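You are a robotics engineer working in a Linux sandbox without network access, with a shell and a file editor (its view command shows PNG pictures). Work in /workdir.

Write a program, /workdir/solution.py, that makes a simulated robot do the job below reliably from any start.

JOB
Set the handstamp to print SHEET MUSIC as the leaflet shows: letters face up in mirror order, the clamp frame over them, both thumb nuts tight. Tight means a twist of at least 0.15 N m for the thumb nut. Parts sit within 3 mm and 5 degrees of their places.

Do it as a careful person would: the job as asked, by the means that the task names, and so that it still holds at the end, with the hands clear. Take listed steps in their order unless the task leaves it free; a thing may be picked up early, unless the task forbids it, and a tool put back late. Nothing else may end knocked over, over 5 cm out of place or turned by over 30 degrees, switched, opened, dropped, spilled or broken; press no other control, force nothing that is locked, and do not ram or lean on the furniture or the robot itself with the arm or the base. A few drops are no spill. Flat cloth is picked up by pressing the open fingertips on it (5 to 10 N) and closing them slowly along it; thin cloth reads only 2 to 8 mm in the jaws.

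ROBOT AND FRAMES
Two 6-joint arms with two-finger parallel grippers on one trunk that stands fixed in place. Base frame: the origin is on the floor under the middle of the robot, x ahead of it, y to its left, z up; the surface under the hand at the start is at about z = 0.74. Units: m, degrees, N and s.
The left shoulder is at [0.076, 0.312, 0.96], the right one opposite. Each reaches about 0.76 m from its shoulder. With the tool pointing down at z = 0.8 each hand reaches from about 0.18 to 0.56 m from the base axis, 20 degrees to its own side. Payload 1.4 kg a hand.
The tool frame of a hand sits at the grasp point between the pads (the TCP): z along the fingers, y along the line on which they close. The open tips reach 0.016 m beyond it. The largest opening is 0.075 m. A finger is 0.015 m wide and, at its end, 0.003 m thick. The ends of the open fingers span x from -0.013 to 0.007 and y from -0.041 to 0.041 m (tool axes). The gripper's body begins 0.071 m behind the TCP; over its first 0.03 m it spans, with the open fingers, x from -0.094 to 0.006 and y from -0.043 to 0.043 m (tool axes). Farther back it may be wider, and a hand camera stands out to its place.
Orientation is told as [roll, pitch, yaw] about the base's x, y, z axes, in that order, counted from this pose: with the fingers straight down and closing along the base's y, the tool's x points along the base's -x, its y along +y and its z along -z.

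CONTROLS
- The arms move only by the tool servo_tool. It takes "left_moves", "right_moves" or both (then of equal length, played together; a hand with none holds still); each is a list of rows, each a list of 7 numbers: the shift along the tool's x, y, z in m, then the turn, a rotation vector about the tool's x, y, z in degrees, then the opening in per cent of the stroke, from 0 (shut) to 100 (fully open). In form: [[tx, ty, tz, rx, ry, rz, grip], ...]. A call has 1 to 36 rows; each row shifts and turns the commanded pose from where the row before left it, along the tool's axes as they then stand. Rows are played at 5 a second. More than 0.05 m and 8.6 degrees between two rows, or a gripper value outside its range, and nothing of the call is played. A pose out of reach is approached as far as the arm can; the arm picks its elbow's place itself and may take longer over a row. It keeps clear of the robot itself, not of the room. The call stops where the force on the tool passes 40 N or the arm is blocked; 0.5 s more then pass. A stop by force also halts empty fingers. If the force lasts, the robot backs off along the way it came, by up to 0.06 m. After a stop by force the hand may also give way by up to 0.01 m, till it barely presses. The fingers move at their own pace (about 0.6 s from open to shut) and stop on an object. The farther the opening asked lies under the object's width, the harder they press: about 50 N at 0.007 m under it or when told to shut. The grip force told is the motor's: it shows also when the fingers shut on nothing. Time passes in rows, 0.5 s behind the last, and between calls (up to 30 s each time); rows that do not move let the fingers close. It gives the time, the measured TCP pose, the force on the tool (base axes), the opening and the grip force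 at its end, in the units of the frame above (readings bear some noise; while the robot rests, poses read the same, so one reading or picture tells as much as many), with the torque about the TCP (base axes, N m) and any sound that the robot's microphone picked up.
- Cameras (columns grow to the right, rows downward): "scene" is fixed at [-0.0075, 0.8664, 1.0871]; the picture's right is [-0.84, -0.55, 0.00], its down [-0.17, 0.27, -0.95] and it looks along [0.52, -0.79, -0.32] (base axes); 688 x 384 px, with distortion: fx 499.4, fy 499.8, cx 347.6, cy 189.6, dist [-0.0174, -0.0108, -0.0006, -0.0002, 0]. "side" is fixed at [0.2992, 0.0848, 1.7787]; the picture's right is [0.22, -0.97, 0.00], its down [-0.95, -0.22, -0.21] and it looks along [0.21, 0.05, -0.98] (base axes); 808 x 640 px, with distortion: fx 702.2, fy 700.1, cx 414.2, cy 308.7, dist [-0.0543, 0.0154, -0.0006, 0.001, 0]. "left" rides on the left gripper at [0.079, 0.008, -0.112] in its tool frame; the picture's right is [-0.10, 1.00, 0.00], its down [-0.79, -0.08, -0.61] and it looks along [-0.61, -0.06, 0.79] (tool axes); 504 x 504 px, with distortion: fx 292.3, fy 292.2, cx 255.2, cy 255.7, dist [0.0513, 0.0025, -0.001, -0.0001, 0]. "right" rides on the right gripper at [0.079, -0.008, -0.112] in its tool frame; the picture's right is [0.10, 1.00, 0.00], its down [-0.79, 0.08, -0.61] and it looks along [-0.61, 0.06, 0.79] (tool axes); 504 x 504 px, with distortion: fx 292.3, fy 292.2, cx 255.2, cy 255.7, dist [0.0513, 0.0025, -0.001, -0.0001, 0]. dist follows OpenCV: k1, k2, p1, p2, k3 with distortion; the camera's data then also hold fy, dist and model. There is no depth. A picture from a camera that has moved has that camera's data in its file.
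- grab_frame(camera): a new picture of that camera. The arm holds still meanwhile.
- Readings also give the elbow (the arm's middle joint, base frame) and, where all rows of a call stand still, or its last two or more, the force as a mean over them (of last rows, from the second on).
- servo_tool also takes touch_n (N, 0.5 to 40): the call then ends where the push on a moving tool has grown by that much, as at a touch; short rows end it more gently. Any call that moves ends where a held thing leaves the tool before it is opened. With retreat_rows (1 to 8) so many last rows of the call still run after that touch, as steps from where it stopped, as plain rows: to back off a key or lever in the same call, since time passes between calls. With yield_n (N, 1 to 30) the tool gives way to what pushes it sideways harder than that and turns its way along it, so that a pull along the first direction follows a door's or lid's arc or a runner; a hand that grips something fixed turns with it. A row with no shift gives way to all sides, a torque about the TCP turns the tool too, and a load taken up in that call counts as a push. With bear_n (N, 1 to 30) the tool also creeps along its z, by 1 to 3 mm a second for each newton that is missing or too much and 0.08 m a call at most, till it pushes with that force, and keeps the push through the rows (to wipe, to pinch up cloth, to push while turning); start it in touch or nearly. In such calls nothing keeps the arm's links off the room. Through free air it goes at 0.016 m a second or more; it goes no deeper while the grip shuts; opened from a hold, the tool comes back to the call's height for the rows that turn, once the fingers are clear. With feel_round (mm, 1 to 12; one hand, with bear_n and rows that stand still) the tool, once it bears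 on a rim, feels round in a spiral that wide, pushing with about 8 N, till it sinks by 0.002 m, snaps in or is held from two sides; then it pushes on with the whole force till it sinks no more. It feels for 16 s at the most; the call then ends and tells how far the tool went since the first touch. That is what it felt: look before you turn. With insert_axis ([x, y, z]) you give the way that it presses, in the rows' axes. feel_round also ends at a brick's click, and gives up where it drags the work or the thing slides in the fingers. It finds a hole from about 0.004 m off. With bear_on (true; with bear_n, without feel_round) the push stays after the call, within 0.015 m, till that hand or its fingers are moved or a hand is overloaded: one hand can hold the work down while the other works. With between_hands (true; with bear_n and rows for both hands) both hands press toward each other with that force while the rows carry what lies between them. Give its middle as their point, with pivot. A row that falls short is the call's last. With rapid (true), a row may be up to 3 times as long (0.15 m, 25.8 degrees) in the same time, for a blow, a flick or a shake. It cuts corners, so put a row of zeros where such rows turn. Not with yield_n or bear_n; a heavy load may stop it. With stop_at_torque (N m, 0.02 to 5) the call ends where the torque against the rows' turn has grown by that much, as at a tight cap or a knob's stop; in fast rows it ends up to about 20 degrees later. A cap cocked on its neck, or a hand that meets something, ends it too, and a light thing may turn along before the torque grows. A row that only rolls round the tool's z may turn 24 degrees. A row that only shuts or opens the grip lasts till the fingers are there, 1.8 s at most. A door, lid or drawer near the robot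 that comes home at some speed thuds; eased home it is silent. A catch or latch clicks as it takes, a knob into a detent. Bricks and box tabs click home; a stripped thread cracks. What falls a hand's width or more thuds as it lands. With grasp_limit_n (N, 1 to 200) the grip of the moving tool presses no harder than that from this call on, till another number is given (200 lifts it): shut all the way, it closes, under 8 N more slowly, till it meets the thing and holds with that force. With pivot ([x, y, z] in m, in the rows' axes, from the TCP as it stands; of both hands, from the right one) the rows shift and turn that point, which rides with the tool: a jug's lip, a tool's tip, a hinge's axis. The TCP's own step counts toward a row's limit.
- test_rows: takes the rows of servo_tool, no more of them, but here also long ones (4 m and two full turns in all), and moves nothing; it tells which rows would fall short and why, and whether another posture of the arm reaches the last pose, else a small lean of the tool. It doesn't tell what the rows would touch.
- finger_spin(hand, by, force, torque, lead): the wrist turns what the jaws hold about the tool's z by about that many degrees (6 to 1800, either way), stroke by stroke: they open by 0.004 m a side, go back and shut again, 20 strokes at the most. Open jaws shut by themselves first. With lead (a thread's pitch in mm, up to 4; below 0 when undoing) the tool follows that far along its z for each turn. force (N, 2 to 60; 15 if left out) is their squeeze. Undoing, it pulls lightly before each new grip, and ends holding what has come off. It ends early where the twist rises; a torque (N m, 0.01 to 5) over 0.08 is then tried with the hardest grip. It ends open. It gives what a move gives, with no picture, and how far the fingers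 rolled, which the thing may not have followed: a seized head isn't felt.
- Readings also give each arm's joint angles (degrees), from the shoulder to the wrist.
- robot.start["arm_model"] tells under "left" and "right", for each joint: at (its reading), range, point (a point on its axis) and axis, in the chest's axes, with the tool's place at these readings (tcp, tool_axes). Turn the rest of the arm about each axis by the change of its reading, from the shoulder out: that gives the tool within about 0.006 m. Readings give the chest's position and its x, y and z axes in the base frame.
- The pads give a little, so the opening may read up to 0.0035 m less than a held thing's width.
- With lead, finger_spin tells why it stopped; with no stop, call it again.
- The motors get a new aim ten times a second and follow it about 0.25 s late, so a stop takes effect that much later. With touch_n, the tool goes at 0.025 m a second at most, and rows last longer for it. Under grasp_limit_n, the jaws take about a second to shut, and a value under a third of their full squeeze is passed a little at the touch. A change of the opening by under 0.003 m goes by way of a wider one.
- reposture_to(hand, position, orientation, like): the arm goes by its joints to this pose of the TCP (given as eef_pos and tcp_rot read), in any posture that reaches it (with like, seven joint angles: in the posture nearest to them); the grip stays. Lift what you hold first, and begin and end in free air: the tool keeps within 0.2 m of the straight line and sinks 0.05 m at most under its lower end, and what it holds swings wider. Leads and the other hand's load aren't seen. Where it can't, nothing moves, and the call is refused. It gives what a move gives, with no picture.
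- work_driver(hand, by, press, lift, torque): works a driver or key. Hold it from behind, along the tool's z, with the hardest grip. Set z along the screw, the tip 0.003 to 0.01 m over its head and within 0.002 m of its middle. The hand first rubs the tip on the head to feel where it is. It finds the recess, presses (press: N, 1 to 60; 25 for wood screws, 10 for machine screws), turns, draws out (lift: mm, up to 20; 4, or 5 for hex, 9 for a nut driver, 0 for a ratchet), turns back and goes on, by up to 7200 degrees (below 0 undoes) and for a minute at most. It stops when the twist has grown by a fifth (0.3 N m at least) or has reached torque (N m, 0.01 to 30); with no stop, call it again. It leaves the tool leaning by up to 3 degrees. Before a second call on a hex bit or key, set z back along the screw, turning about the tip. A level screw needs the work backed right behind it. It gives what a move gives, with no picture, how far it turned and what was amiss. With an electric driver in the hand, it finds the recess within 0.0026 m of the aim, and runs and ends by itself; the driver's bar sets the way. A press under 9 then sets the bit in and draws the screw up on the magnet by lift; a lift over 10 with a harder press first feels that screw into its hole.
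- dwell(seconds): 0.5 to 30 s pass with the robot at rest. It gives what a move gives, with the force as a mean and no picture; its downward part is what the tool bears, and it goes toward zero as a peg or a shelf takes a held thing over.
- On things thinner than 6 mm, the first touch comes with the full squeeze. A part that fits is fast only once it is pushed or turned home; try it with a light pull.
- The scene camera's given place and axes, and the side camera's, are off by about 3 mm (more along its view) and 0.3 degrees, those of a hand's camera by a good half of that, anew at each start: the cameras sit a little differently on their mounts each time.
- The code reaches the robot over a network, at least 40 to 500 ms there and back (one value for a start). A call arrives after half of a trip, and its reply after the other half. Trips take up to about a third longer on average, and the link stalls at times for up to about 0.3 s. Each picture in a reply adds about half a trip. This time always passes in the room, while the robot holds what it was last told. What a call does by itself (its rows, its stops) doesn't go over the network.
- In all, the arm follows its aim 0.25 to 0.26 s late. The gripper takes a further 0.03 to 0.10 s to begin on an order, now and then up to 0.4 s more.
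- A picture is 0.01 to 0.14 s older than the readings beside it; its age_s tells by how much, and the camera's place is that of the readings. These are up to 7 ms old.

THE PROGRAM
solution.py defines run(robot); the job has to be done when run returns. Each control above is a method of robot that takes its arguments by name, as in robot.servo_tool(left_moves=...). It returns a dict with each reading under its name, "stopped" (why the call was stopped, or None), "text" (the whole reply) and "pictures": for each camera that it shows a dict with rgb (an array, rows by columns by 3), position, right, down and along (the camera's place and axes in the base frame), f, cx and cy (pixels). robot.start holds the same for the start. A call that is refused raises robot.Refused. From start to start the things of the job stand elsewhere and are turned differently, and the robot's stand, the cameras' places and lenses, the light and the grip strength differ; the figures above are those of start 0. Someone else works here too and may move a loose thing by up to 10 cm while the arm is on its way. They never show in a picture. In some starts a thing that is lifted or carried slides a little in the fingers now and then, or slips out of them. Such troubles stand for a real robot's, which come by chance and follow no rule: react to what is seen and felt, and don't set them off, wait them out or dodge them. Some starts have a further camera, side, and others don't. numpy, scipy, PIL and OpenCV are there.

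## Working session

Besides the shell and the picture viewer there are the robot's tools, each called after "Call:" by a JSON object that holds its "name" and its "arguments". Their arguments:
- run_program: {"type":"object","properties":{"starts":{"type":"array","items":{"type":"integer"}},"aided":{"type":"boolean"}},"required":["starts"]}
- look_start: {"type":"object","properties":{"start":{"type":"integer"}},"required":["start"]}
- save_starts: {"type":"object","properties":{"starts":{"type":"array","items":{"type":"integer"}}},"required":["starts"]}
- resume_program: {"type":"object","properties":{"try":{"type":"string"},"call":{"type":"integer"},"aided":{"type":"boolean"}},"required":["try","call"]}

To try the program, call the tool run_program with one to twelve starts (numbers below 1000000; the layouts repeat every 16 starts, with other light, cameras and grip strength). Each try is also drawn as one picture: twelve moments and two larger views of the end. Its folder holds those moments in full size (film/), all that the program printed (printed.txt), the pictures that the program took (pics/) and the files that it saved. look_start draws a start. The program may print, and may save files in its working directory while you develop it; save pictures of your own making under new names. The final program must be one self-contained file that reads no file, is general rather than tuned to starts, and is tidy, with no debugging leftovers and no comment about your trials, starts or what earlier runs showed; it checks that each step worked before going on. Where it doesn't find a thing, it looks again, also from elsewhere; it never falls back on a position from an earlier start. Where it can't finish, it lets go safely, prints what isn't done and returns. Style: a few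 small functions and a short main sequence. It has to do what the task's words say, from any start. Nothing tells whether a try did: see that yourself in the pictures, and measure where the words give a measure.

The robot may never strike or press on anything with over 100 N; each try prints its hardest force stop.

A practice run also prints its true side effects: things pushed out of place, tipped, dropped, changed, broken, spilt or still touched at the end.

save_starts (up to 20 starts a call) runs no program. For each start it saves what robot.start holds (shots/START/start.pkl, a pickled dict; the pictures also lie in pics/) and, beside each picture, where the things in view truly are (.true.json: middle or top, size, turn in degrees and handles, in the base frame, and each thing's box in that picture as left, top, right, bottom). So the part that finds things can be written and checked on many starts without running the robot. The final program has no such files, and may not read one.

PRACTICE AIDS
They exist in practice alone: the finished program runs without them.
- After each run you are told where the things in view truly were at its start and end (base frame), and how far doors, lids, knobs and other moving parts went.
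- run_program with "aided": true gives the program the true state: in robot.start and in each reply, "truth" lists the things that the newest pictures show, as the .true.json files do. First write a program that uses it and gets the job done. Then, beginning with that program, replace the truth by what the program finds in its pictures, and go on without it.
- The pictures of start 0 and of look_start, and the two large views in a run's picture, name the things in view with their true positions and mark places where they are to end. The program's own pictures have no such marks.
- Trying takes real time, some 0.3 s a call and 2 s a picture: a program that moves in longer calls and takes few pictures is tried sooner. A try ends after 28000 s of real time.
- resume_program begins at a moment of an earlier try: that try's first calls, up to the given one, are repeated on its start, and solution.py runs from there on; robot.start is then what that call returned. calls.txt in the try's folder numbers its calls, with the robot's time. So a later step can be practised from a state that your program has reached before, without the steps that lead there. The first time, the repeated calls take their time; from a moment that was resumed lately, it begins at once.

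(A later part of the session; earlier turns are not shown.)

Call:
{"name": "run_program", "arguments": {"starts": [41,47,48,51,53,54,55,56,58,59,65,68]}}

```text
start 41: the program ran to its end; ended at 1819 s after 866 calls; force stops 0; side effects: none; picture: runs/051_start41/film.png
truly, at the start (base frame, m): letter s block middle [0.492, -0.288, 0.765], turned -137.0 degrees; letter h block middle [0.36, 0.342, 0.758], turned 66.0 degrees; letter e block middle [0.422, -0.089, 0.765], turned -122.0 degrees; letter e block middle [0.619, 0.191, 0.765], turned 45.0 degrees; letter t block middle [0.516, 0.278, 0.765], turned 125.0 degrees; letter m block middle [0.527, 0.448, 0.749], turned 97.0 degrees; letter u block middle [0.671, -0.212, 0.758], turned -88.0 degrees; letter s block middle [0.586, -0.278, 0.765], turned -161.0 degrees; letter i block middle [0.476, 0.274, 0.765], turned -18.0 degrees; letter c block middle [0.412, -0.234, 0.765], turned -93.0 degrees; clamp frame middle [0.587, 0.05, 0.764], turned -90.0 degrees; thumb nut middle [0.401, 0.118, 0.754], turned -151.0 degrees; thumb nut middle [0.543, -0.097, 0.754], turned 123.0 degrees; address label middle [0.426, 0.405, 0.605], turned -90.0 degrees; stamp mount middle [0.485, 0.05, 0.768], turned -90.0 degrees; pink t-shirt middle [0.539, -0.525, 0.775], its own corners (two of the hem, then the upper outer ends) [[0.458, -0.521, 0.742], [0.534, -0.502, 0.741], [0.555, -0.624, 0.741], [0.478, -0.452, 0.743]], the middle of its top edge [0.63, -0.578, 0.742], 17% lying open
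truly, at the end (base frame, m): letter s block middle [0.459, 0.046, 0.779], turned -91.0 degrees; letter h block middle [0.498, 0.024, 0.779], turned 89.0 degrees; letter e block middle [0.499, 0.067, 0.779], turned -91.0 degrees; letter e block middle [0.499, 0.046, 0.779], turned -91.0 degrees; letter t block middle [0.499, 0.089, 0.779], turned -91.0 degrees; letter m block middle [0.458, 0.003, 0.779], turned -91.0 degrees; letter u block middle [0.458, 0.024, 0.779], turned -90.0 degrees; letter s block middle [0.498, 0.003, 0.779], turned -91.0 degrees; letter i block middle [0.459, 0.067, 0.779], turned 89.0 degrees; letter c block middle [0.459, 0.089, 0.779], turned -91.0 degrees; clamp frame middle [0.479, 0.045, 0.774], turned -90.0 degrees; thumb nut middle [0.48, 0.138, 0.784], turned -26.0 degrees; thumb nut middle [0.478, -0.046, 0.784], turned 100.0 degrees; closet door middle [0.227, -0.766, 1.056], slid to 0.88 (shut 0.0, open 0.88); pink t-shirt middle [0.539, -0.525, 0.775], its own corners (two of the hem, then the upper outer ends) [[0.458, -0.521, 0.742], [0.534, -0.502, 0.741], [0.555, -0.624, 0.741], [0.478, -0.452, 0.743]], the middle of its top edge [0.63, -0.578, 0.742], 17% lying open
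truly, parts that move: closet door slides from 0 (shut) to 880 (open) mm: 880 at the start, 880 to 880 on the way, 880 at the end; pink mailer left inner wall turns from 90 (shut) to 0 (open) degrees: 0 at the start, 0 to 0 on the way, 0 at the end

start 47: the program ran to its end; ended at 1776 s after 852 calls; force stops 0; side effects: none; picture: runs/051_start47/film.png
truly, at the start (base frame, m): letter s block middle [0.611, -0.113, 0.765], turned -49.0 degrees; letter h block middle [0.478, 0.446, 0.765], turned 69.0 degrees; letter e block middle [0.673, -0.075, 0.758], turned -116.0 degrees; letter e block middle [0.337, 0.239, 0.758], turned -92.0 degrees; letter t block middle [0.673, 0.123, 0.758], turned -55.0 degrees; letter m block middle [0.349, 0.32, 0.758], turned 132.0 degrees; letter u block middle [0.495, -0.238, 0.765], turned 147.0 degrees; letter s block middle [0.396, 0.025, 0.765], turned 150.0 degrees; letter i block middle [0.341, 0.114, 0.758], turned 82.0 degrees; letter c block middle [0.406, 0.097, 0.765], turned 166.0 degrees; clamp frame middle [0.587, 0.1, 0.764], turned -90.0 degrees; thumb nut middle [0.365, 0.387, 0.747], turned 68.0 degrees; thumb nut middle [0.286, 0.004, 0.747], turned -112.0 degrees; stamp mount middle [0.485, 0.1, 0.768], turned -90.0 degrees; stamp project board middle [0.515, 0.1, 0.743], turned -90.0 degrees; frame rest middle [0.587, 0.1, 0.754], turned -90.0 degrees
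truly, at the end (base frame, m): letter s block middle [0.5, 0.054, 0.779], turned -90.0 degrees; letter h block middle [0.5, 0.075, 0.779], turned 90.0 degrees; letter e block middle [0.5, 0.097, 0.779], turned -90.0 degrees; letter e block middle [0.501, 0.118, 0.779], turned -90.0 degrees; letter t block middle [0.501, 0.14, 0.779], turned -90.0 degrees; letter m block middle [0.461, 0.054, 0.779], turned -89.0 degrees; letter u block middle [0.461, 0.075, 0.779], turned -90.0 degrees; letter s block middle [0.461, 0.097, 0.779], turned -90.0 degrees; letter i block middle [0.461, 0.118, 0.779], turned -90.0 degrees; letter c block middle [0.461, 0.14, 0.779], turned -90.0 degrees; clamp frame middle [0.481, 0.097, 0.774], turned -90.0 degrees; thumb nut middle [0.481, 0.189, 0.784], turned -60.0 degrees; thumb nut middle [0.481, 0.005, 0.784], turned 152.0 degrees; closet door middle [0.227, -0.716, 1.056], slid to 0.88 (shut 0.0, open 0.88); pink t-shirt middle [0.539, -0.475, 0.775], its own corners (two of the hem, then the upper outer ends) [[0.458, -0.47, 0.742], [0.534, -0.452, 0.741], [0.555, -0.573, 0.741], [0.478, -0.402, 0.743]], the middle of its top edge [0.631, -0.528, 0.742], 17% lying open
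truly, parts that move: closet door slides from 0 (shut) to 880 (open) mm: 880 at the start, 880 to 880 on the way, 880 at the end

start 48: the program ran to its end; ended at 2112 s after 966 calls; force stops 0; side effects: none; picture: runs/051_start48/film.png
truly, at the start (base frame, m): letter s block middle [0.512, -0.151, 0.765], turned 113.0 degrees; letter h block middle [0.585, 0.402, 0.765], turned 119.0 degrees; letter e block middle [0.575, -0.025, 0.765], turned 79.0 degrees; letter e block middle [0.519, 0.431, 0.765], turned -180.0 degrees; letter t block middle [0.31, 0.15, 0.758], turned 62.0 degrees; letter m block middle [0.348, 0.508, 0.749], turned 7.0 degrees; letter u block middle [0.552, -0.196, 0.765], turned 3.0 degrees; letter s block middle [0.353, 0.251, 0.758], turned 176.0 degrees; letter i block middle [0.346, 0.425, 0.751], turned 83.0 degrees; letter c block middle [0.523, -0.113, 0.765], turned 100.0 degrees; clamp frame middle [0.587, 0.15, 0.764], turned -90.0 degrees; thumb nut middle [0.354, 0.047, 0.747], turned -29.0 degrees; thumb nut middle [0.623, 0.004, 0.754], turned 38.0 degrees; stamp mount middle [0.485, 0.15, 0.768], turned -90.0 degrees
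truly, at the end (base frame, m): letter s block middle [0.498, 0.103, 0.779], turned 90.0 degrees; letter h block middle [0.498, 0.125, 0.779], turned 90.0 degrees; letter e block middle [0.498, 0.168, 0.779], turned -90.0 degrees; letter e block middle [0.498, 0.146, 0.779], turned -90.0 degrees; letter t block middle [0.498, 0.189, 0.779], turned -90.0 degrees; letter m block middle [0.458, 0.103, 0.779], turned -90.0 degrees; letter u block middle [0.458, 0.125, 0.779], turned -90.0 degrees; letter s block middle [0.458, 0.146, 0.779], turned -90.0 degrees; letter i block middle [0.458, 0.168, 0.779], turned -90.0 degrees; letter c block middle [0.458, 0.189, 0.779], turned -90.0 degrees; clamp frame middle [0.478, 0.146, 0.774], turned -90.0 degrees; thumb nut middle [0.477, 0.238, 0.784], turned -40.0 degrees; thumb nut middle [0.478, 0.054, 0.784], turned -63.0 degrees; closet door middle [0.227, -0.666, 1.056], slid to 0.88 (shut 0.0, open 0.88); pink t-shirt middle [0.539, -0.425, 0.775], its own corners (two of the hem, then the upper outer ends) [[0.458, -0.421, 0.742], [0.534, -0.402, 0.741], [0.555, -0.524, 0.741], [0.478, -0.352, 0.743]], the middle of its top edge [0.63, -0.478, 0.742], 17% lying open
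truly, parts that move: closet door slides from 0 (shut) to 880 (open) mm: 880 at the start, 880 to 880 on the way, 880 at the end
setting the letter M: the fingers did not get hold of it

start 51: the program ran to its end; ended at 1729 s after 794 calls; force stops 0; side effects: none; picture: runs/051_start51/film.png
truly, at the start (base frame, m): letter s block middle [0.535, -0.057, 0.765], turned -102.0 degrees; letter h block middle [0.452, 0.444, 0.765], turned 63.0 degrees; letter e block middle [0.628, -0.095, 0.765], turned 25.0 degrees; letter e block middle [0.28, 0.245, 0.758], turned 156.0 degrees; letter t block middle [0.432, 0.382, 0.765], turned 172.0 degrees; letter m block middle [0.409, 0.182, 0.765], turned 59.0 degrees; letter u block middle [0.521, -0.259, 0.765], turned -176.0 degrees; letter s block middle [0.574, -0.231, 0.765], turned -141.0 degrees; letter i block middle [0.343, 0.361, 0.758], turned 161.0 degrees; letter c block middle [0.385, 0.064, 0.758], turned -177.0 degrees; clamp frame middle [0.587, 0.1, 0.764], turned -90.0 degrees; thumb nut middle [0.562, 0.241, 0.754], turned 115.0 degrees; thumb nut middle [0.235, -0.203, 0.747], turned -84.0 degrees; stamp mount middle [0.485, 0.1, 0.768], turned -90.0 degrees; stamp project board middle [0.515, 0.1, 0.743], turned -90.0 degrees; frame rest middle [0.587, 0.1, 0.754], turned -90.0 degrees
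truly, at the end (base frame, m): letter s block middle [0.462, 0.091, 0.779], turned -89.0 degrees; letter h block middle [0.502, 0.07, 0.779], turned 91.0 degrees; letter e block middle [0.502, 0.092, 0.779], turned -89.0 degrees; letter e block middle [0.502, 0.113, 0.779], turned -89.0 degrees; letter t block middle [0.502, 0.134, 0.779], turned -89.0 degrees; letter m block middle [0.462, 0.048, 0.779], turned -89.0 degrees; letter u block middle [0.462, 0.07, 0.779], turned -89.0 degrees; letter s block middle [0.502, 0.049, 0.779], turned -89.0 degrees; letter i block middle [0.462, 0.113, 0.779], turned -89.0 degrees; letter c block middle [0.462, 0.134, 0.779], turned -89.0 degrees; clamp frame middle [0.482, 0.091, 0.774], turned -90.0 degrees; thumb nut middle [0.481, 0.183, 0.784], turned 73.0 degrees; thumb nut middle [0.483, -0.001, 0.784], turned -117.0 degrees; closet door middle [0.227, -0.716, 1.056], slid to 0.88 (shut 0.0, open 0.88); pink t-shirt middle [0.539, -0.475, 0.775], its own corners (two of the hem, then the upper outer ends) [[0.458, -0.471, 0.742], [0.534, -0.452, 0.741], [0.555, -0.574, 0.741], [0.478, -0.402, 0.743]], the middle of its top edge [0.63, -0.528, 0.742], 17% lying open
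truly, parts that move: closet door slides from 0 (shut) to 880 (open) mm: 880 at the start, 880 to 880 on the way, 880 at the end
fastening the left nut: it lies otherwise than it did

start 53: the program ran to its end; ended at 2052 s after 841 calls; force stops 0; side effects: none; picture: runs/051_start53/film.png
truly, at the start (base frame, m): letter s block middle [0.406, -0.359, 0.765], turned 116.0 degrees; letter h block middle [0.306, 0.209, 0.758], turned 162.0 degrees; letter e block middle [0.584, -0.273, 0.765], turned 57.0 degrees; letter e block middle [0.372, -0.083, 0.758], turned -146.0 degrees; letter t block middle [0.61, 0.299, 0.765], turned -25.0 degrees; letter m block middle [0.671, 0.064, 0.758], turned 30.0 degrees; letter u block middle [0.44, -0.216, 0.765], turned -13.0 degrees; letter s block middle [0.34, 0.058, 0.758], turned -79.0 degrees; letter i block middle [0.421, 0.271, 0.765], turned 164.0 degrees; letter c block middle [0.461, -0.353, 0.765], turned 63.0 degrees; clamp frame middle [0.587, 0.0, 0.764], turned -90.0 degrees; thumb nut middle [0.564, 0.222, 0.754], turned -52.0 degrees; thumb nut middle [0.399, 0.039, 0.754], turned 45.0 degrees; address label middle [0.426, 0.355, 0.605], turned -90.0 degrees; stamp mount middle [0.485, 0.0, 0.768], turned -90.0 degrees; stamp project board middle [0.515, 0.0, 0.743], turned -90.0 degrees
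truly, at the end (base frame, m): letter s block middle [0.498, -0.048, 0.779], turned 89.0 degrees; letter h block middle [0.499, -0.026, 0.779], turned 89.0 degrees; letter e block middle [0.499, -0.005, 0.779], turned -91.0 degrees; letter e block middle [0.499, 0.017, 0.779], turned -91.0 degrees; letter t block middle [0.499, 0.039, 0.779], turned -91.0 degrees; letter m block middle [0.458, -0.047, 0.779], turned -91.0 degrees; letter u block middle [0.459, -0.026, 0.779], turned -91.0 degrees; letter s block middle [0.459, -0.004, 0.779], turned -91.0 degrees; letter i block middle [0.459, 0.017, 0.779], turned 89.0 degrees; letter c block middle [0.46, 0.039, 0.779], turned -91.0 degrees; clamp frame middle [0.479, -0.005, 0.774], turned -91.0 degrees; thumb nut middle [0.478, -0.096, 0.784], turned 14.0 degrees; thumb nut middle [0.48, 0.088, 0.784], turned 145.0 degrees; closet door middle [0.227, -0.816, 1.056], slid to 0.88 (shut 0.0, open 0.88); pink t-shirt middle [0.539, -0.575, 0.775], its own corners (two of the hem, then the upper outer ends) [[0.458, -0.57, 0.742], [0.534, -0.552, 0.741], [0.555, -0.673, 0.741], [0.478, -0.502, 0.743]], the middle of its top edge [0.631, -0.628, 0.742], 17% lying open
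truly, parts that move: closet door slides from 0 (shut) to 880 (open) mm: 880 at the start, 880 to 880 on the way, 880 at the end
setting the letter E: it lies otherwise than it did
fastening the right nut: it lies otherwise than it did

start 54: the program ran to its end; ended at 2550 s after 1032 calls; force stops 0; side effects: none; picture: runs/051_start54/film.png
truly, at the start (base frame, m): letter s block middle [0.466, 0.037, 0.765], turned -5.0 degrees; letter h block middle [0.563, 0.348, 0.765], turned 55.0 degrees; letter e block middle [0.447, -0.17, 0.765], turned 80.0 degrees; letter e block middle [0.521, 0.283, 0.765], turned 76.0 degrees; letter t block middle [0.616, 0.502, 0.749], turned -48.0 degrees; letter m block middle [0.711, 0.316, 0.758], turned -95.0 degrees; letter u block middle [0.577, -0.218, 0.765], turned 14.0 degrees; letter s block middle [0.484, -0.29, 0.749], turned -173.0 degrees; letter i block middle [0.683, 0.359, 0.765], turned 27.0 degrees; letter c block middle [0.403, 0.134, 0.751], turned -100.0 degrees; clamp frame middle [0.637, 0.1, 0.764], turned -90.0 degrees; thumb nut middle [0.59, 0.256, 0.754], turned 85.0 degrees; thumb nut middle [0.725, 0.128, 0.747], turned 103.0 degrees; stamp mount middle [0.535, 0.1, 0.768], turned -90.0 degrees; stamp project board middle [0.565, 0.1, 0.743], turned -90.0 degrees; frame rest middle [0.637, 0.1, 0.754], turned -90.0 degrees
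truly, at the end (base frame, m): letter s block middle [0.551, 0.056, 0.779], turned -91.0 degrees; letter h block middle [0.551, 0.078, 0.779], turned 89.0 degrees; letter e block middle [0.552, 0.099, 0.779], turned -91.0 degrees; letter e block middle [0.552, 0.121, 0.779], turned -91.0 degrees; letter t block middle [0.552, 0.142, 0.779], turned -91.0 degrees; letter m block middle [0.511, 0.057, 0.779], turned -91.0 degrees; letter u block middle [0.511, 0.078, 0.779], turned -91.0 degrees; letter s block middle [0.512, 0.1, 0.779], turned -91.0 degrees; letter i block middle [0.512, 0.121, 0.779], turned -91.0 degrees; letter c block middle [0.513, 0.142, 0.779], turned -91.0 degrees; clamp frame middle [0.532, 0.099, 0.774], turned -91.0 degrees; thumb nut middle [0.534, 0.191, 0.784], turned 44.0 degrees; thumb nut middle [0.53, 0.007, 0.784], turned -37.0 degrees; closet door middle [0.277, -0.716, 1.056], slid to 0.88 (shut 0.0, open 0.88); pink t-shirt middle [0.589, -0.475, 0.775], its own corners (two of the hem, then the upper outer ends) [[0.508, -0.47, 0.742], [0.584, -0.452, 0.741], [0.605, -0.573, 0.741], [0.528, -0.402, 0.743]], the middle of its top edge [0.681, -0.528, 0.742], 17% lying open
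truly, parts that move: closet door slides from 0 (shut) to 880 (open) mm: 880 at the start, 880 to 880 on the way, 880 at the end
setting the letter T: it lies otherwise than it did
setting the letter I: it did not go into its pocket
fastening the left nut: it lies otherwise than it did

start 55: the program ran to its end; ended at 1839 s after 874 calls; force stops 0; side effects: none; picture: runs/051_start55/film.png
truly, at the start (base frame, m): letter s block middle [0.364, -0.066, 0.758], turned 151.0 degrees; letter h block middle [0.587, 0.389, 0.765], turned 174.0 degrees; letter e block middle [0.625, -0.051, 0.765], turned 15.0 degrees; letter e block middle [0.392, 0.538, 0.758], turned 136.0 degrees; letter t block middle [0.508, 0.316, 0.765], turned 145.0 degrees; letter m block middle [0.328, 0.451, 0.758], turned -23.0 degrees; letter u block middle [0.486, -0.018, 0.765], turned 20.0 degrees; letter s block middle [0.607, -0.14, 0.765], turned -145.0 degrees; letter i block middle [0.684, 0.389, 0.749], turned -158.0 degrees; letter c block middle [0.315, 0.151, 0.758], turned -51.0 degrees; clamp frame middle [0.587, 0.15, 0.764], turned -90.0 degrees; thumb nut middle [0.617, 0.306, 0.754], turned 169.0 degrees; thumb nut middle [0.413, 0.184, 0.754], turned -25.0 degrees; stamp mount middle [0.485, 0.15, 0.768], turned -90.0 degrees; pink t-shirt middle [0.539, -0.425, 0.775], its own corners (two of the hem, then the upper outer ends) [[0.458, -0.421, 0.742], [0.534, -0.402, 0.741], [0.555, -0.524, 0.741], [0.478, -0.352, 0.743]], the middle of its top edge [0.63, -0.478, 0.742], 17% lying open; closet door middle [0.227, -0.666, 1.056], slid to 0.88 (shut 0.0, open 0.88)
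truly, at the end (base frame, m): letter s block middle [0.459, 0.148, 0.779], turned 88.0 degrees; letter h block middle [0.498, 0.125, 0.779], turned 88.0 degrees; letter e block middle [0.5, 0.168, 0.779], turned -92.0 degrees; letter e block middle [0.499, 0.147, 0.779], turned -92.0 degrees; letter t block middle [0.501, 0.189, 0.779], turned -92.0 degrees; letter m block middle [0.457, 0.105, 0.779], turned -92.0 degrees; letter u block middle [0.458, 0.127, 0.779], turned -92.0 degrees; letter s block middle [0.497, 0.104, 0.779], turned -92.0 degrees; letter i block middle [0.46, 0.169, 0.779], turned 88.0 degrees; letter c block middle [0.461, 0.191, 0.779], turned -92.0 degrees; clamp frame middle [0.479, 0.147, 0.774], turned -92.0 degrees; thumb nut middle [0.476, 0.055, 0.784], turned 65.0 degrees; thumb nut middle [0.482, 0.239, 0.784], turned -138.0 degrees; closet door middle [0.227, -0.666, 1.056], slid to 0.88 (shut 0.0, open 0.88); pink t-shirt middle [0.539, -0.425, 0.775], its own corners (two of the hem, then the upper outer ends) [[0.458, -0.421, 0.742], [0.534, -0.402, 0.741], [0.555, -0.524, 0.741], [0.478, -0.352, 0.743]], the middle of its top edge [0.63, -0.478, 0.742], 17% lying open
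truly, parts that move: closet door slides from 0 (shut) to 880 (open) mm: 880 at the start, 880 to 880 on the way, 880 at the end
setting the letter S: it does not lie well in the fingers
setting the letter S: it lies otherwise than it did
fastening the right nut: it lies otherwise than it did

start 56: the program ran to its end; ended at 2304 s after 910 calls; force stops 0; side effects: none; picture: runs/051_start56/film.png
truly, at the start (base frame, m): letter s block middle [0.517, -0.336, 0.749], turned -78.0 degrees; letter h block middle [0.495, 0.198, 0.765], turned 58.0 degrees; letter e block middle [0.71, -0.009, 0.758], turned -56.0 degrees; letter e block middle [0.472, 0.297, 0.765], turned 32.0 degrees; letter t block middle [0.659, 0.345, 0.765], turned 7.0 degrees; letter m block middle [0.584, 0.403, 0.765], turned 60.0 degrees; letter u block middle [0.712, 0.076, 0.758], turned 133.0 degrees; letter s block middle [0.384, 0.129, 0.758], turned 20.0 degrees; letter i block middle [0.605, 0.267, 0.765], turned 174.0 degrees; letter c block middle [0.449, -0.221, 0.765], turned 11.0 degrees; clamp frame middle [0.637, 0.05, 0.764], turned -90.0 degrees; thumb nut middle [0.439, 0.239, 0.751], turned 113.0 degrees; thumb nut middle [0.554, -0.307, 0.754], turned -4.0 degrees; stamp mount middle [0.535, 0.05, 0.768], turned -90.0 degrees
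truly, at the end (base frame, m): letter s block middle [0.512, 0.048, 0.779], turned 89.0 degrees; letter h block middle [0.551, 0.026, 0.779], turned -91.0 degrees; letter e block middle [0.552, 0.047, 0.779], turned -91.0 degrees; letter e block middle [0.552, 0.069, 0.779], turned -91.0 degrees; letter t block middle [0.553, 0.091, 0.779], turned -91.0 degrees; letter m block middle [0.511, 0.006, 0.779], turned -91.0 degrees; letter u block middle [0.512, 0.027, 0.779], turned -91.0 degrees; letter s block middle [0.551, 0.005, 0.779], turned 89.0 degrees; letter i block middle [0.512, 0.07, 0.779], turned 89.0 degrees; letter c block middle [0.513, 0.091, 0.779], turned -91.0 degrees; clamp frame middle [0.531, 0.048, 0.774], turned -91.0 degrees; thumb nut middle [0.534, 0.14, 0.784], turned 164.0 degrees; thumb nut middle [0.53, -0.044, 0.784], turned -34.0 degrees; closet door middle [0.277, -0.766, 1.056], slid to 0.88 (shut 0.0, open 0.88); pink t-shirt middle [0.589, -0.525, 0.775], its own corners (two of the hem, then the upper outer ends) [[0.508, -0.521, 0.742], [0.584, -0.502, 0.741], [0.605, -0.624, 0.741], [0.528, -0.452, 0.743]], the middle of its top edge [0.68, -0.578, 0.742], 17% lying open
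truly, parts that move: closet door slides from 0 (shut) to 880 (open) mm: 880 at the start, 880 to 880 on the way, 880 at the end
setting the letter E: it lies otherwise than it did
fastening the right nut: it lies otherwise than it did

start 58: the program ran to its end; ended at 2114 s after 941 calls; force stops 0; side effects: none; picture: runs/051_start58/film.png
truly, at the start (base frame, m): letter s block middle [0.448, -0.061, 0.765], turned 13.0 degrees; letter h block middle [0.683, 0.357, 0.751], turned 65.0 degrees; letter e block middle [0.41, -0.199, 0.765], turned 100.0 degrees; letter e block middle [0.351, 0.126, 0.758], turned -27.0 degrees; letter t block middle [0.41, 0.486, 0.765], turned 46.0 degrees; letter m block middle [0.305, 0.309, 0.758], turned -72.0 degrees; letter u block middle [0.55, -0.176, 0.765], turned -116.0 degrees; letter s block middle [0.382, 0.033, 0.758], turned 170.0 degrees; letter i block middle [0.423, 0.419, 0.765], turned -57.0 degrees; letter c block middle [0.473, -0.253, 0.758], turned -39.0 degrees; clamp frame middle [0.587, 0.15, 0.764], turned -90.0 degrees; thumb nut middle [0.48, 0.53, 0.747], turned -167.0 degrees; thumb nut middle [0.407, -0.112, 0.754], turned -133.0 degrees; pink t-shirt middle [0.539, -0.425, 0.775], its own corners (two of the hem, then the upper outer ends) [[0.458, -0.421, 0.742], [0.534, -0.402, 0.741], [0.555, -0.524, 0.741], [0.478, -0.352, 0.743]], the middle of its top edge [0.63, -0.478, 0.742], 17% lying open; stamp mount middle [0.485, 0.15, 0.768], turned -90.0 degrees; stamp project board middle [0.515, 0.15, 0.743], turned -90.0 degrees
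truly, at the end (base frame, m): letter s block middle [0.497, 0.103, 0.779], turned -90.0 degrees; letter h block middle [0.497, 0.125, 0.779], turned -90.0 degrees; letter e block middle [0.497, 0.146, 0.779], turned -90.0 degrees; letter e block middle [0.497, 0.168, 0.779], turned -90.0 degrees; letter t block middle [0.497, 0.189, 0.779], turned -90.0 degrees; letter m block middle [0.458, 0.103, 0.779], turned -90.0 degrees; letter u block middle [0.458, 0.125, 0.779], turned -90.0 degrees; letter s block middle [0.457, 0.146, 0.779], turned -90.0 degrees; letter i block middle [0.457, 0.167, 0.779], turned 91.0 degrees; letter c block middle [0.457, 0.188, 0.779], turned -90.0 degrees; clamp frame middle [0.477, 0.145, 0.774], turned -90.0 degrees; thumb nut middle [0.477, 0.238, 0.784], turned 80.0 degrees; thumb nut middle [0.478, 0.054, 0.784], turned -165.0 degrees; closet door middle [0.227, -0.666, 1.056], slid to 0.88 (shut 0.0, open 0.88); pink t-shirt middle [0.539, -0.425, 0.775], its own corners (two of the hem, then the upper outer ends) [[0.458, -0.421, 0.742], [0.534, -0.402, 0.741], [0.555, -0.524, 0.741], [0.478, -0.352, 0.743]], the middle of its top edge [0.63, -0.478, 0.742], 17% lying open
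truly, parts that move: closet door slides from 0 (shut) to 880 (open) mm: 880 at the start, 880 to 880 on the way, 880 at the end

start 59: the program ran to its end; ended at 1902 s after 928 calls; force stops 3, the hardest at 40 N; side effects: none; picture: runs/051_start59/film.png
truly, at the start (base frame, m): letter s block middle [0.509, -0.307, 0.765], turned -20.0 degrees; letter h block middle [0.668, 0.209, 0.758], turned -22.0 degrees; letter e block middle [0.331, -0.028, 0.758], turned 98.0 degrees; letter e block middle [0.452, 0.198, 0.765], turned 7.0 degrees; letter t block middle [0.574, 0.15, 0.765], turned -158.0 degrees; letter m block middle [0.673, 0.126, 0.749], turned 52.0 degrees; letter u block middle [0.661, -0.211, 0.758], turned -54.0 degrees; letter s block middle [0.475, -0.408, 0.765], turned -132.0 degrees; letter i block middle [0.457, 0.25, 0.765], turned -108.0 degrees; letter c block middle [0.373, -0.308, 0.749], turned -100.0 degrees; clamp frame middle [0.587, -0.05, 0.764], turned -90.0 degrees; thumb nut middle [0.397, -0.002, 0.754], turned 110.0 degrees; thumb nut middle [0.405, -0.172, 0.754], turned -72.0 degrees; stamp mount middle [0.485, -0.05, 0.768], turned -90.0 degrees; stamp project board middle [0.515, -0.05, 0.743], turned -90.0 degrees; frame rest middle [0.587, -0.05, 0.754], turned -90.0 degrees
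truly, at the end (base frame, m): letter s block middle [0.461, -0.054, 0.779], turned 89.0 degrees; letter h block middle [0.501, -0.076, 0.779], turned -91.0 degrees; letter e block middle [0.501, -0.033, 0.779], turned -91.0 degrees; letter e block middle [0.501, -0.055, 0.779], turned -91.0 degrees; letter t block middle [0.501, -0.011, 0.779], turned -91.0 degrees; letter m block middle [0.461, -0.097, 0.779], turned -91.0 degrees; letter u block middle [0.461, -0.075, 0.779], turned -91.0 degrees; letter s block middle [0.5, -0.098, 0.779], turned -90.0 degrees; letter i block middle [0.461, -0.033, 0.779], turned 89.0 degrees; letter c block middle [0.462, -0.011, 0.779], turned -91.0 degrees; clamp frame middle [0.481, -0.054, 0.774], turned -90.0 degrees; thumb nut middle [0.482, 0.038, 0.784], turned 131.0 degrees; thumb nut middle [0.48, -0.146, 0.784], turned -57.0 degrees; closet door middle [0.227, -0.866, 1.056], slid to 0.88 (shut 0.0, open 0.88); pink t-shirt middle [0.539, -0.625, 0.775], its own corners (two of the hem, then the upper outer ends) [[0.458, -0.621, 0.742], [0.534, -0.602, 0.741], [0.555, -0.724, 0.741], [0.478, -0.552, 0.743]], the middle of its top edge [0.63, -0.678, 0.742], 17% lying open
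truly, parts that move: closet door slides from 0 (shut) to 880 (open) mm: 880 at the start, 880 to 880 on the way, 880 at the end
fastening the left nut: it lies otherwise than it did
fastening the left nut: it lies otherwise than it did
fastening the left nut: it lies otherwise than it did
fastening the right nut: it lies otherwise than it did

start 65: the program ran to its end; ended at 1852 s after 824 calls; force stops 0; side effects: none; picture: runs/051_start65/film.png
truly, at the start (base frame, m): letter s block middle [0.342, 0.037, 0.758], turned 118.0 degrees; letter h block middle [0.524, 0.247, 0.765], turned -23.0 degrees; letter e block middle [0.378, -0.035, 0.758], turned 10.0 degrees; letter e block middle [0.707, -0.005, 0.758], turned 106.0 degrees; letter t block middle [0.623, 0.335, 0.765], turned 88.0 degrees; letter m block middle [0.396, 0.277, 0.758], turned -44.0 degrees; letter u block middle [0.574, -0.258, 0.765], turned 118.0 degrees; letter s block middle [0.648, -0.316, 0.765], turned -177.0 degrees; letter i block middle [0.371, 0.194, 0.758], turned 88.0 degrees; letter c block middle [0.501, -0.146, 0.765], turned -35.0 degrees; clamp frame middle [0.637, 0.0, 0.764], turned -90.0 degrees; thumb nut middle [0.517, 0.366, 0.751], turned -169.0 degrees; thumb nut middle [0.507, -0.355, 0.754], turned 75.0 degrees; stamp mount middle [0.535, 0.0, 0.768], turned -90.0 degrees; stamp project board middle [0.565, 0.0, 0.743], turned -90.0 degrees
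truly, at the end (base frame, m): letter s block middle [0.512, -0.003, 0.779], turned 90.0 degrees; letter h block middle [0.551, -0.024, 0.779], turned -90.0 degrees; letter e block middle [0.551, 0.019, 0.779], turned -90.0 degrees; letter e block middle [0.552, -0.003, 0.779], turned -90.0 degrees; letter t block middle [0.551, 0.04, 0.779], turned -90.0 degrees; letter m block middle [0.512, -0.046, 0.779], turned -90.0 degrees; letter u block middle [0.512, -0.024, 0.779], turned -90.0 degrees; letter s block middle [0.551, -0.046, 0.779], turned 90.0 degrees; letter i block middle [0.511, 0.018, 0.779], turned 90.0 degrees; letter c block middle [0.511, 0.039, 0.779], turned -90.0 degrees; clamp frame middle [0.531, -0.003, 0.774], turned -89.0 degrees; thumb nut middle [0.531, 0.089, 0.784], turned -24.0 degrees; thumb nut middle [0.532, -0.095, 0.784], turned -75.0 degrees; closet door middle [0.277, -0.816, 1.056], slid to 0.88 (shut 0.0, open 0.88)
truly, parts that move: closet door slides from 0 (shut) to 880 (open) mm: 880 at the start, 880 to 880 on the way, 880 at the end

start 68: the program ran to its end; ended at 2540 s after 1262 calls; force stops 1, the hardest at 40 N; side effects: none; picture: runs/051_start68/film.png
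truly, at the start (base frame, m): letter s block middle [0.401, 0.038, 0.758], turned 23.0 degrees; letter h block middle [0.456, 0.359, 0.765], turned -54.0 degrees; letter e block middle [0.451, -0.147, 0.765], turned 89.0 degrees; letter e block middle [0.404, 0.325, 0.758], turned -9.0 degrees; letter t block middle [0.667, 0.466, 0.765], turned -23.0 degrees; letter m block middle [0.476, 0.55, 0.765], turned -69.0 degrees; letter u block middle [0.386, 0.217, 0.758], turned -83.0 degrees; letter s block middle [0.504, -0.206, 0.758], turned -153.0 degrees; letter i block middle [0.459, 0.188, 0.765], turned -170.0 degrees; letter c block middle [0.642, -0.016, 0.765], turned 75.0 degrees; clamp frame middle [0.637, 0.2, 0.764], turned -90.0 degrees; thumb nut middle [0.436, 0.486, 0.75], turned 90.0 degrees; thumb nut middle [0.696, 0.019, 0.748], turned -42.0 degrees; closet door middle [0.277, -0.616, 1.056], slid to 0.88 (shut 0.0, open 0.88); pink t-shirt middle [0.589, -0.375, 0.775], its own corners (two of the hem, then the upper outer ends) [[0.508, -0.371, 0.742], [0.584, -0.352, 0.741], [0.605, -0.474, 0.741], [0.528, -0.302, 0.743]], the middle of its top edge [0.681, -0.428, 0.742], 17% lying open
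truly, at the end (base frame, m): letter s block middle [0.507, 0.203, 0.779], turned 85.0 degrees; letter h block middle [0.544, 0.178, 0.779], turned 85.0 degrees; letter e block middle [0.546, 0.199, 0.779], turned -96.0 degrees; letter e block middle [0.548, 0.221, 0.779], turned -95.0 degrees; letter t block middle [0.55, 0.242, 0.779], turned -95.0 degrees; letter m block middle [0.502, 0.161, 0.779], turned -95.0 degrees; letter u block middle [0.505, 0.182, 0.779], turned -95.0 degrees; letter s block middle [0.542, 0.157, 0.779], turned -95.0 degrees; letter i block middle [0.509, 0.225, 0.779], turned -95.0 degrees; letter c block middle [0.511, 0.246, 0.779], turned -95.0 degrees; clamp frame middle [0.526, 0.201, 0.774], turned -95.0 degrees; thumb nut middle [0.535, 0.293, 0.784], turned 132.0 degrees; thumb nut middle [0.545, 0.094, 0.783], turned -136.0 degrees; closet door middle [0.277, -0.616, 1.056], slid to 0.88 (shut 0.0, open 0.88); pink t-shirt middle [0.589, -0.375, 0.775], its own corners (two of the hem, then the upper outer ends) [[0.508, -0.371, 0.742], [0.584, -0.352, 0.741], [0.605, -0.474, 0.741], [0.528, -0.302, 0.743]], the middle of its top edge [0.681, -0.428, 0.742], 17% lying open
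truly, parts that move: closet door slides from 0 (shut) to 880 (open) mm: 880 at the start, 880 to 880 on the way, 880 at the end
setting the letter S: it did not go into its pocket
fastening the right nut: the fingers did not get hold of it
fastening the right nut: the hand did not get down to it
fastening the right nut: it has come off its stud
fastening the right nut: the fingers did not get hold of it
fastening the right nut: it lies otherwise than it did
fastening the right nut: the hand did not get down to it
fastening the right nut: it has come off its stud
fastening the right nut: it does not lie well in the fingers
fastening the right nut: it lies otherwise than it did
fastening the right nut: it has come off its stud
fastening the right nut: it lies otherwise than it did
fastening the right nut: it lies otherwise than it did
fastening the right nut: it lies otherwise than it did
Stopped: fastening the right nut does not succeed. Not done: fastening the right nut.
```

```bash
cd /workdir/runs/051_start68; ls; ls pics | wc -l; ls film; cat printed.txt; wc -l calls.txt; tail -5 calls.txt | cut -c1-300
```

```text
calls.txt
film
film.png
pics
printed.txt
solution.py
424
00_0s.png
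01_57s.png
02_111s.png
03_252s.png
04_394s.png
05_604s.png
06_831s.png
07_1026s.png
08_1274s.png
09_1750s.png
10_2153s.png
11_2540s.png
setting the letter S: it did not go into its pocket
fastening the right nut: the fingers did not get hold of it
fastening the right nut: the hand did not get down to it
fastening the right nut: it has come off its stud
fastening the right nut: the fingers did not get hold of it
fastening the right nut: it lies otherwise than it did
fastening the right nut: the hand did not get down to it
fastening the right nut: it has come off its stud
fastening the right nut: it does not lie well in the fingers
fastening the right nut: it lies otherwise than it did
fastening the right nut: it has come off its stud
fastening the right nut: it lies otherwise than it did
fastening the right nut: it lies otherwise than it did
fastening the right nut: it lies otherwise than it did
Stopped: fastening the right nut does not succeed. Not done: fastening the right nut.
1262 calls.txt
1258 2530.2 s servo_tool
1259 2531.3 s dwell
1260 2531.4 s grab_frame
1261 2539.3 s servo_tool
1262 2540.4 s dwell
```

View /workdir/runs/051_start68/film.png

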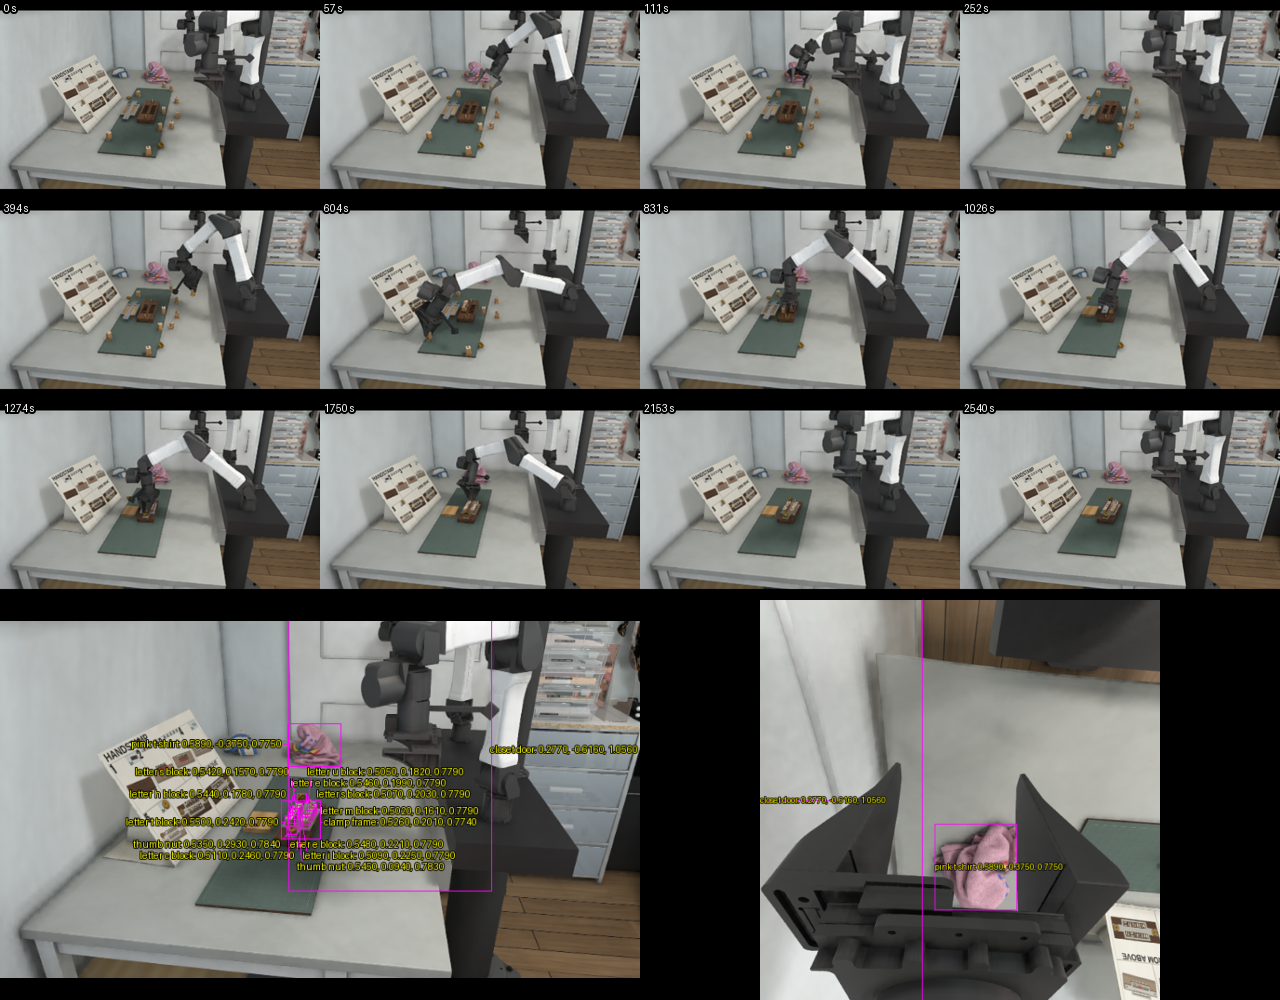

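```bash
cd /workdir/runs/051_start68; ls pics | grep png | tail -110 | tr '\n' ' '; cat pics/$(ls pics | grep json | tail -1); echo; grep -c grab calls.txt; grep -v "servo_tool$\|dwell$\|grab_frame$" calls.txt | head -20
```

```text
144_right.png 147_right.png 150_right.png 156_left.png 167_left.png 171_left.png 190_left.png 210_left.png 234_left.png 237_left.png 246_left.png 249_left.png 265_left.png 269_left.png 275_left.png 278_left.png 292_left.png 295_left.png 302_left.png 305_left.png 318_left.png 321_left.png 329_left.png 333_left.png 344_left.png 347_left.png 357_left.png 362_left.png 377_left.png 380_left.png 387_left.png 390_left.png 403_left.png 406_left.png 413_left.png 416_left.png 428_left.png 431_left.png 438_left.png 442_left.png 453_left.png 456_left.png 465_left.png 468_left.png 489_left.png 495_right.png 503_right.png 514_right.png 519_left.png 527_left.png 530_left.png 542_left.png 545_left.png 548_left.png 551_left.png 562_left.png 567_left.png 579_left.png 594_left.png 602_left.png 605_left.png 608_left.png 612_left.png 621_left.png 626_left.png 637_left.png 648_left.png 654_left.png 658_left.png 665_left.png 672_left.png 680_left.png 687_left.png 694_left.png 702_left.png 709_left.png 716_left.png 724_left.png 731_left.png 738_left.png 745_left.png 753_left.png 760_left.png 778_left.png 781_left.png 800_left.png 803_left.png 806_left.png 831_left.png 850_left.png 853_left.png 863_left.png 873_left.png 876_left.png 885_left.png 890_left.png 897_left.png 911_left.png 920_left.png 927_left.png 935_left.png 942_left.png 951_left.png 954_left.png 957_left.png 980_left.png 984_left.png 987_left.png 992_right.png 995_right.png {"position": [0.4571, -0.0474, 0.8651], "right": [-0.9492, 0.3041, -0.0815], "down": [-0.0287, 0.1744, 0.9842], "along": [0.3135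, 0.9366, -0.1568], "f": 292.3, "cx": 255.2, "cy": 255.7, "fy": 292.2, "dist": [0.0513, 0.0025, -0.001, -0.0001, 0], "model": "radial", "age_s": 0.065}
208
```

```bash
cd /workdir/w; cat > t89.py <<'EOF'
import cv2,numpy as np,glob,os,sys,json
d='/workdir/runs/'+sys.argv[1]+'/pics/'; a,b=int(sys.argv[2]),int(sys.argv[3]); sz=int(sys.argv[4]) if len(sys.argv)>4 else 250
fs=sorted([f for f in os.listdir(d) if f.endswith('.png') and a<=int(f.split('_')[0])<=b],key=lambda f:int(f.split('_')[0]))
ims=[]
for f in fs:
    im=cv2.imread(d+f)[:360,72:432]; im=cv2.resize(im,(sz,sz),interpolation=cv2.INTER_AREA); cv2.putText(im,f[:-4],(3,14),0,.5,(0,0,0),3); cv2.putText(im,f[:-4],(3,14),0,.5,(0,255,255),1); ims.append(im)
nc=1500//sz
while len(ims)%nc: ims.append(ims[0]*0)
cv2.imwrite('/workdir/w/a.png',np.vstack([np.hstack(ims[i:i+nc]) for i in range(0,len(ims),nc)])); print(len(fs))
EOF
python3 t89.py 051_start68 775 1010 250
```

```text
27
```

View /workdir/w/a.png

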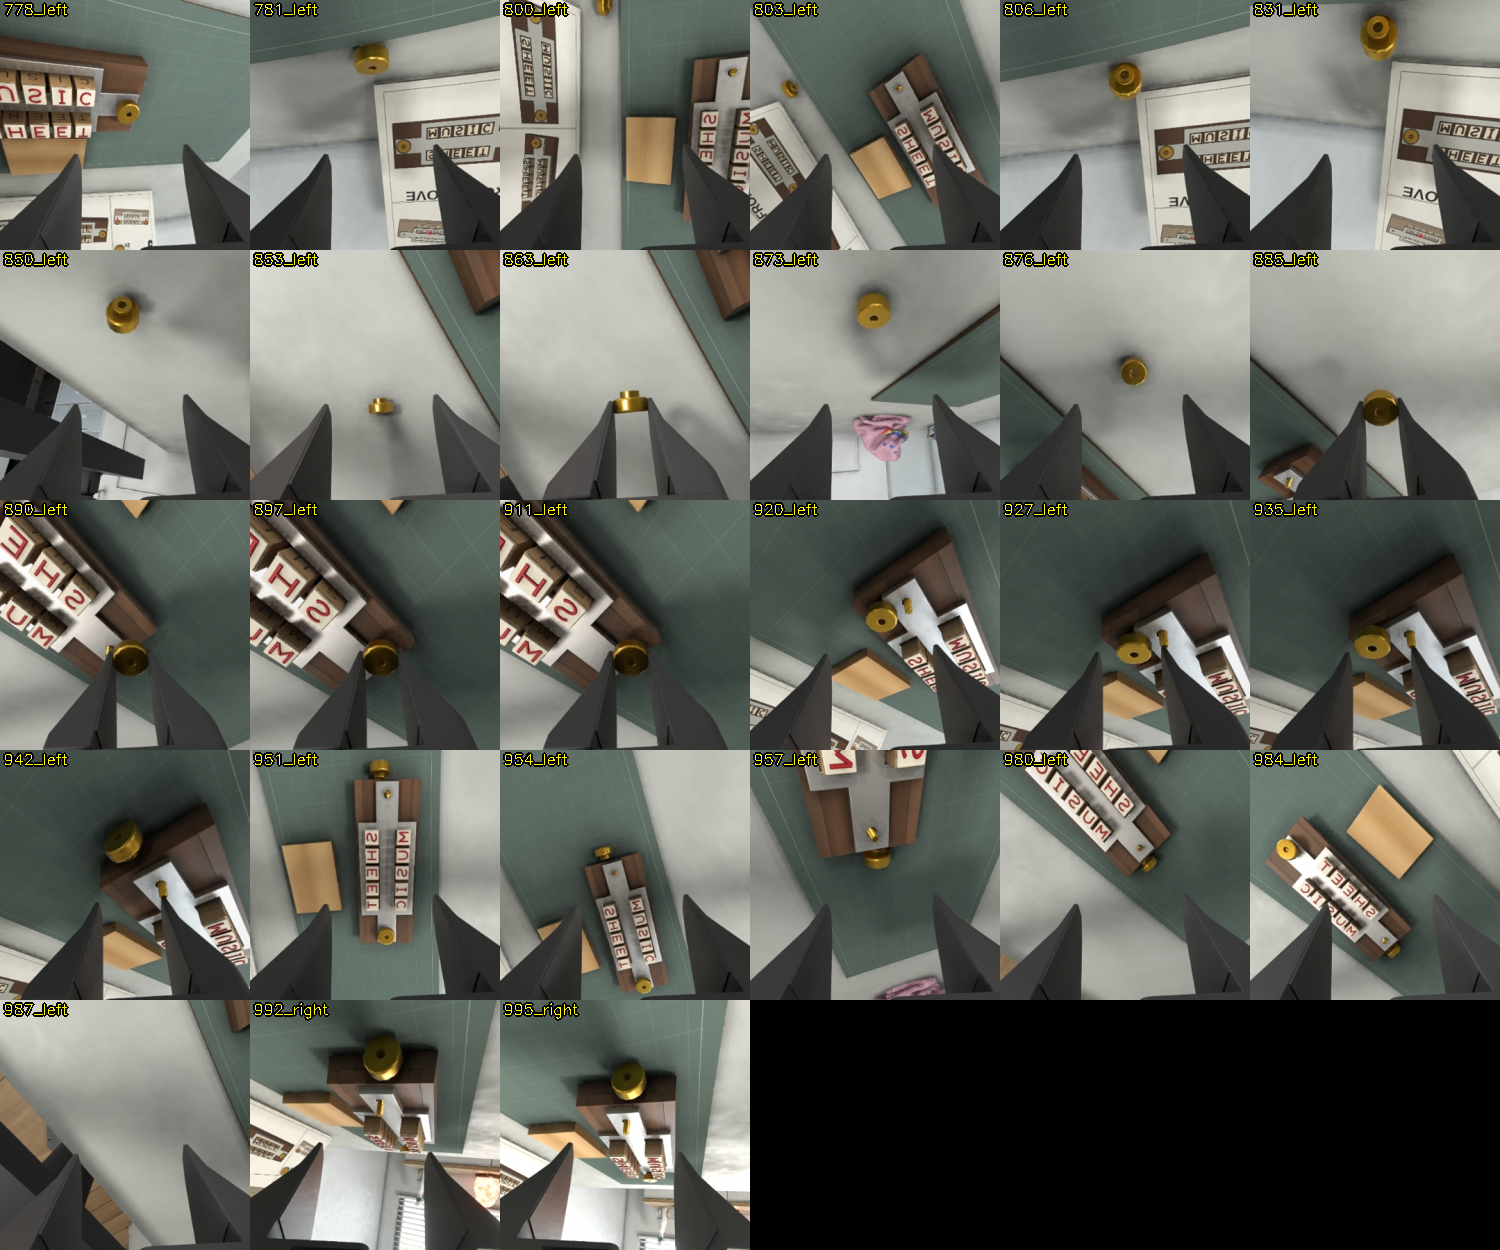

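```bash
cd /workdir/w; python3 t89.py 051_start68 996 1262 214; cp a.png b.png; python3 t89.py 051_start68 885 921 500
```

```text
43
5
```

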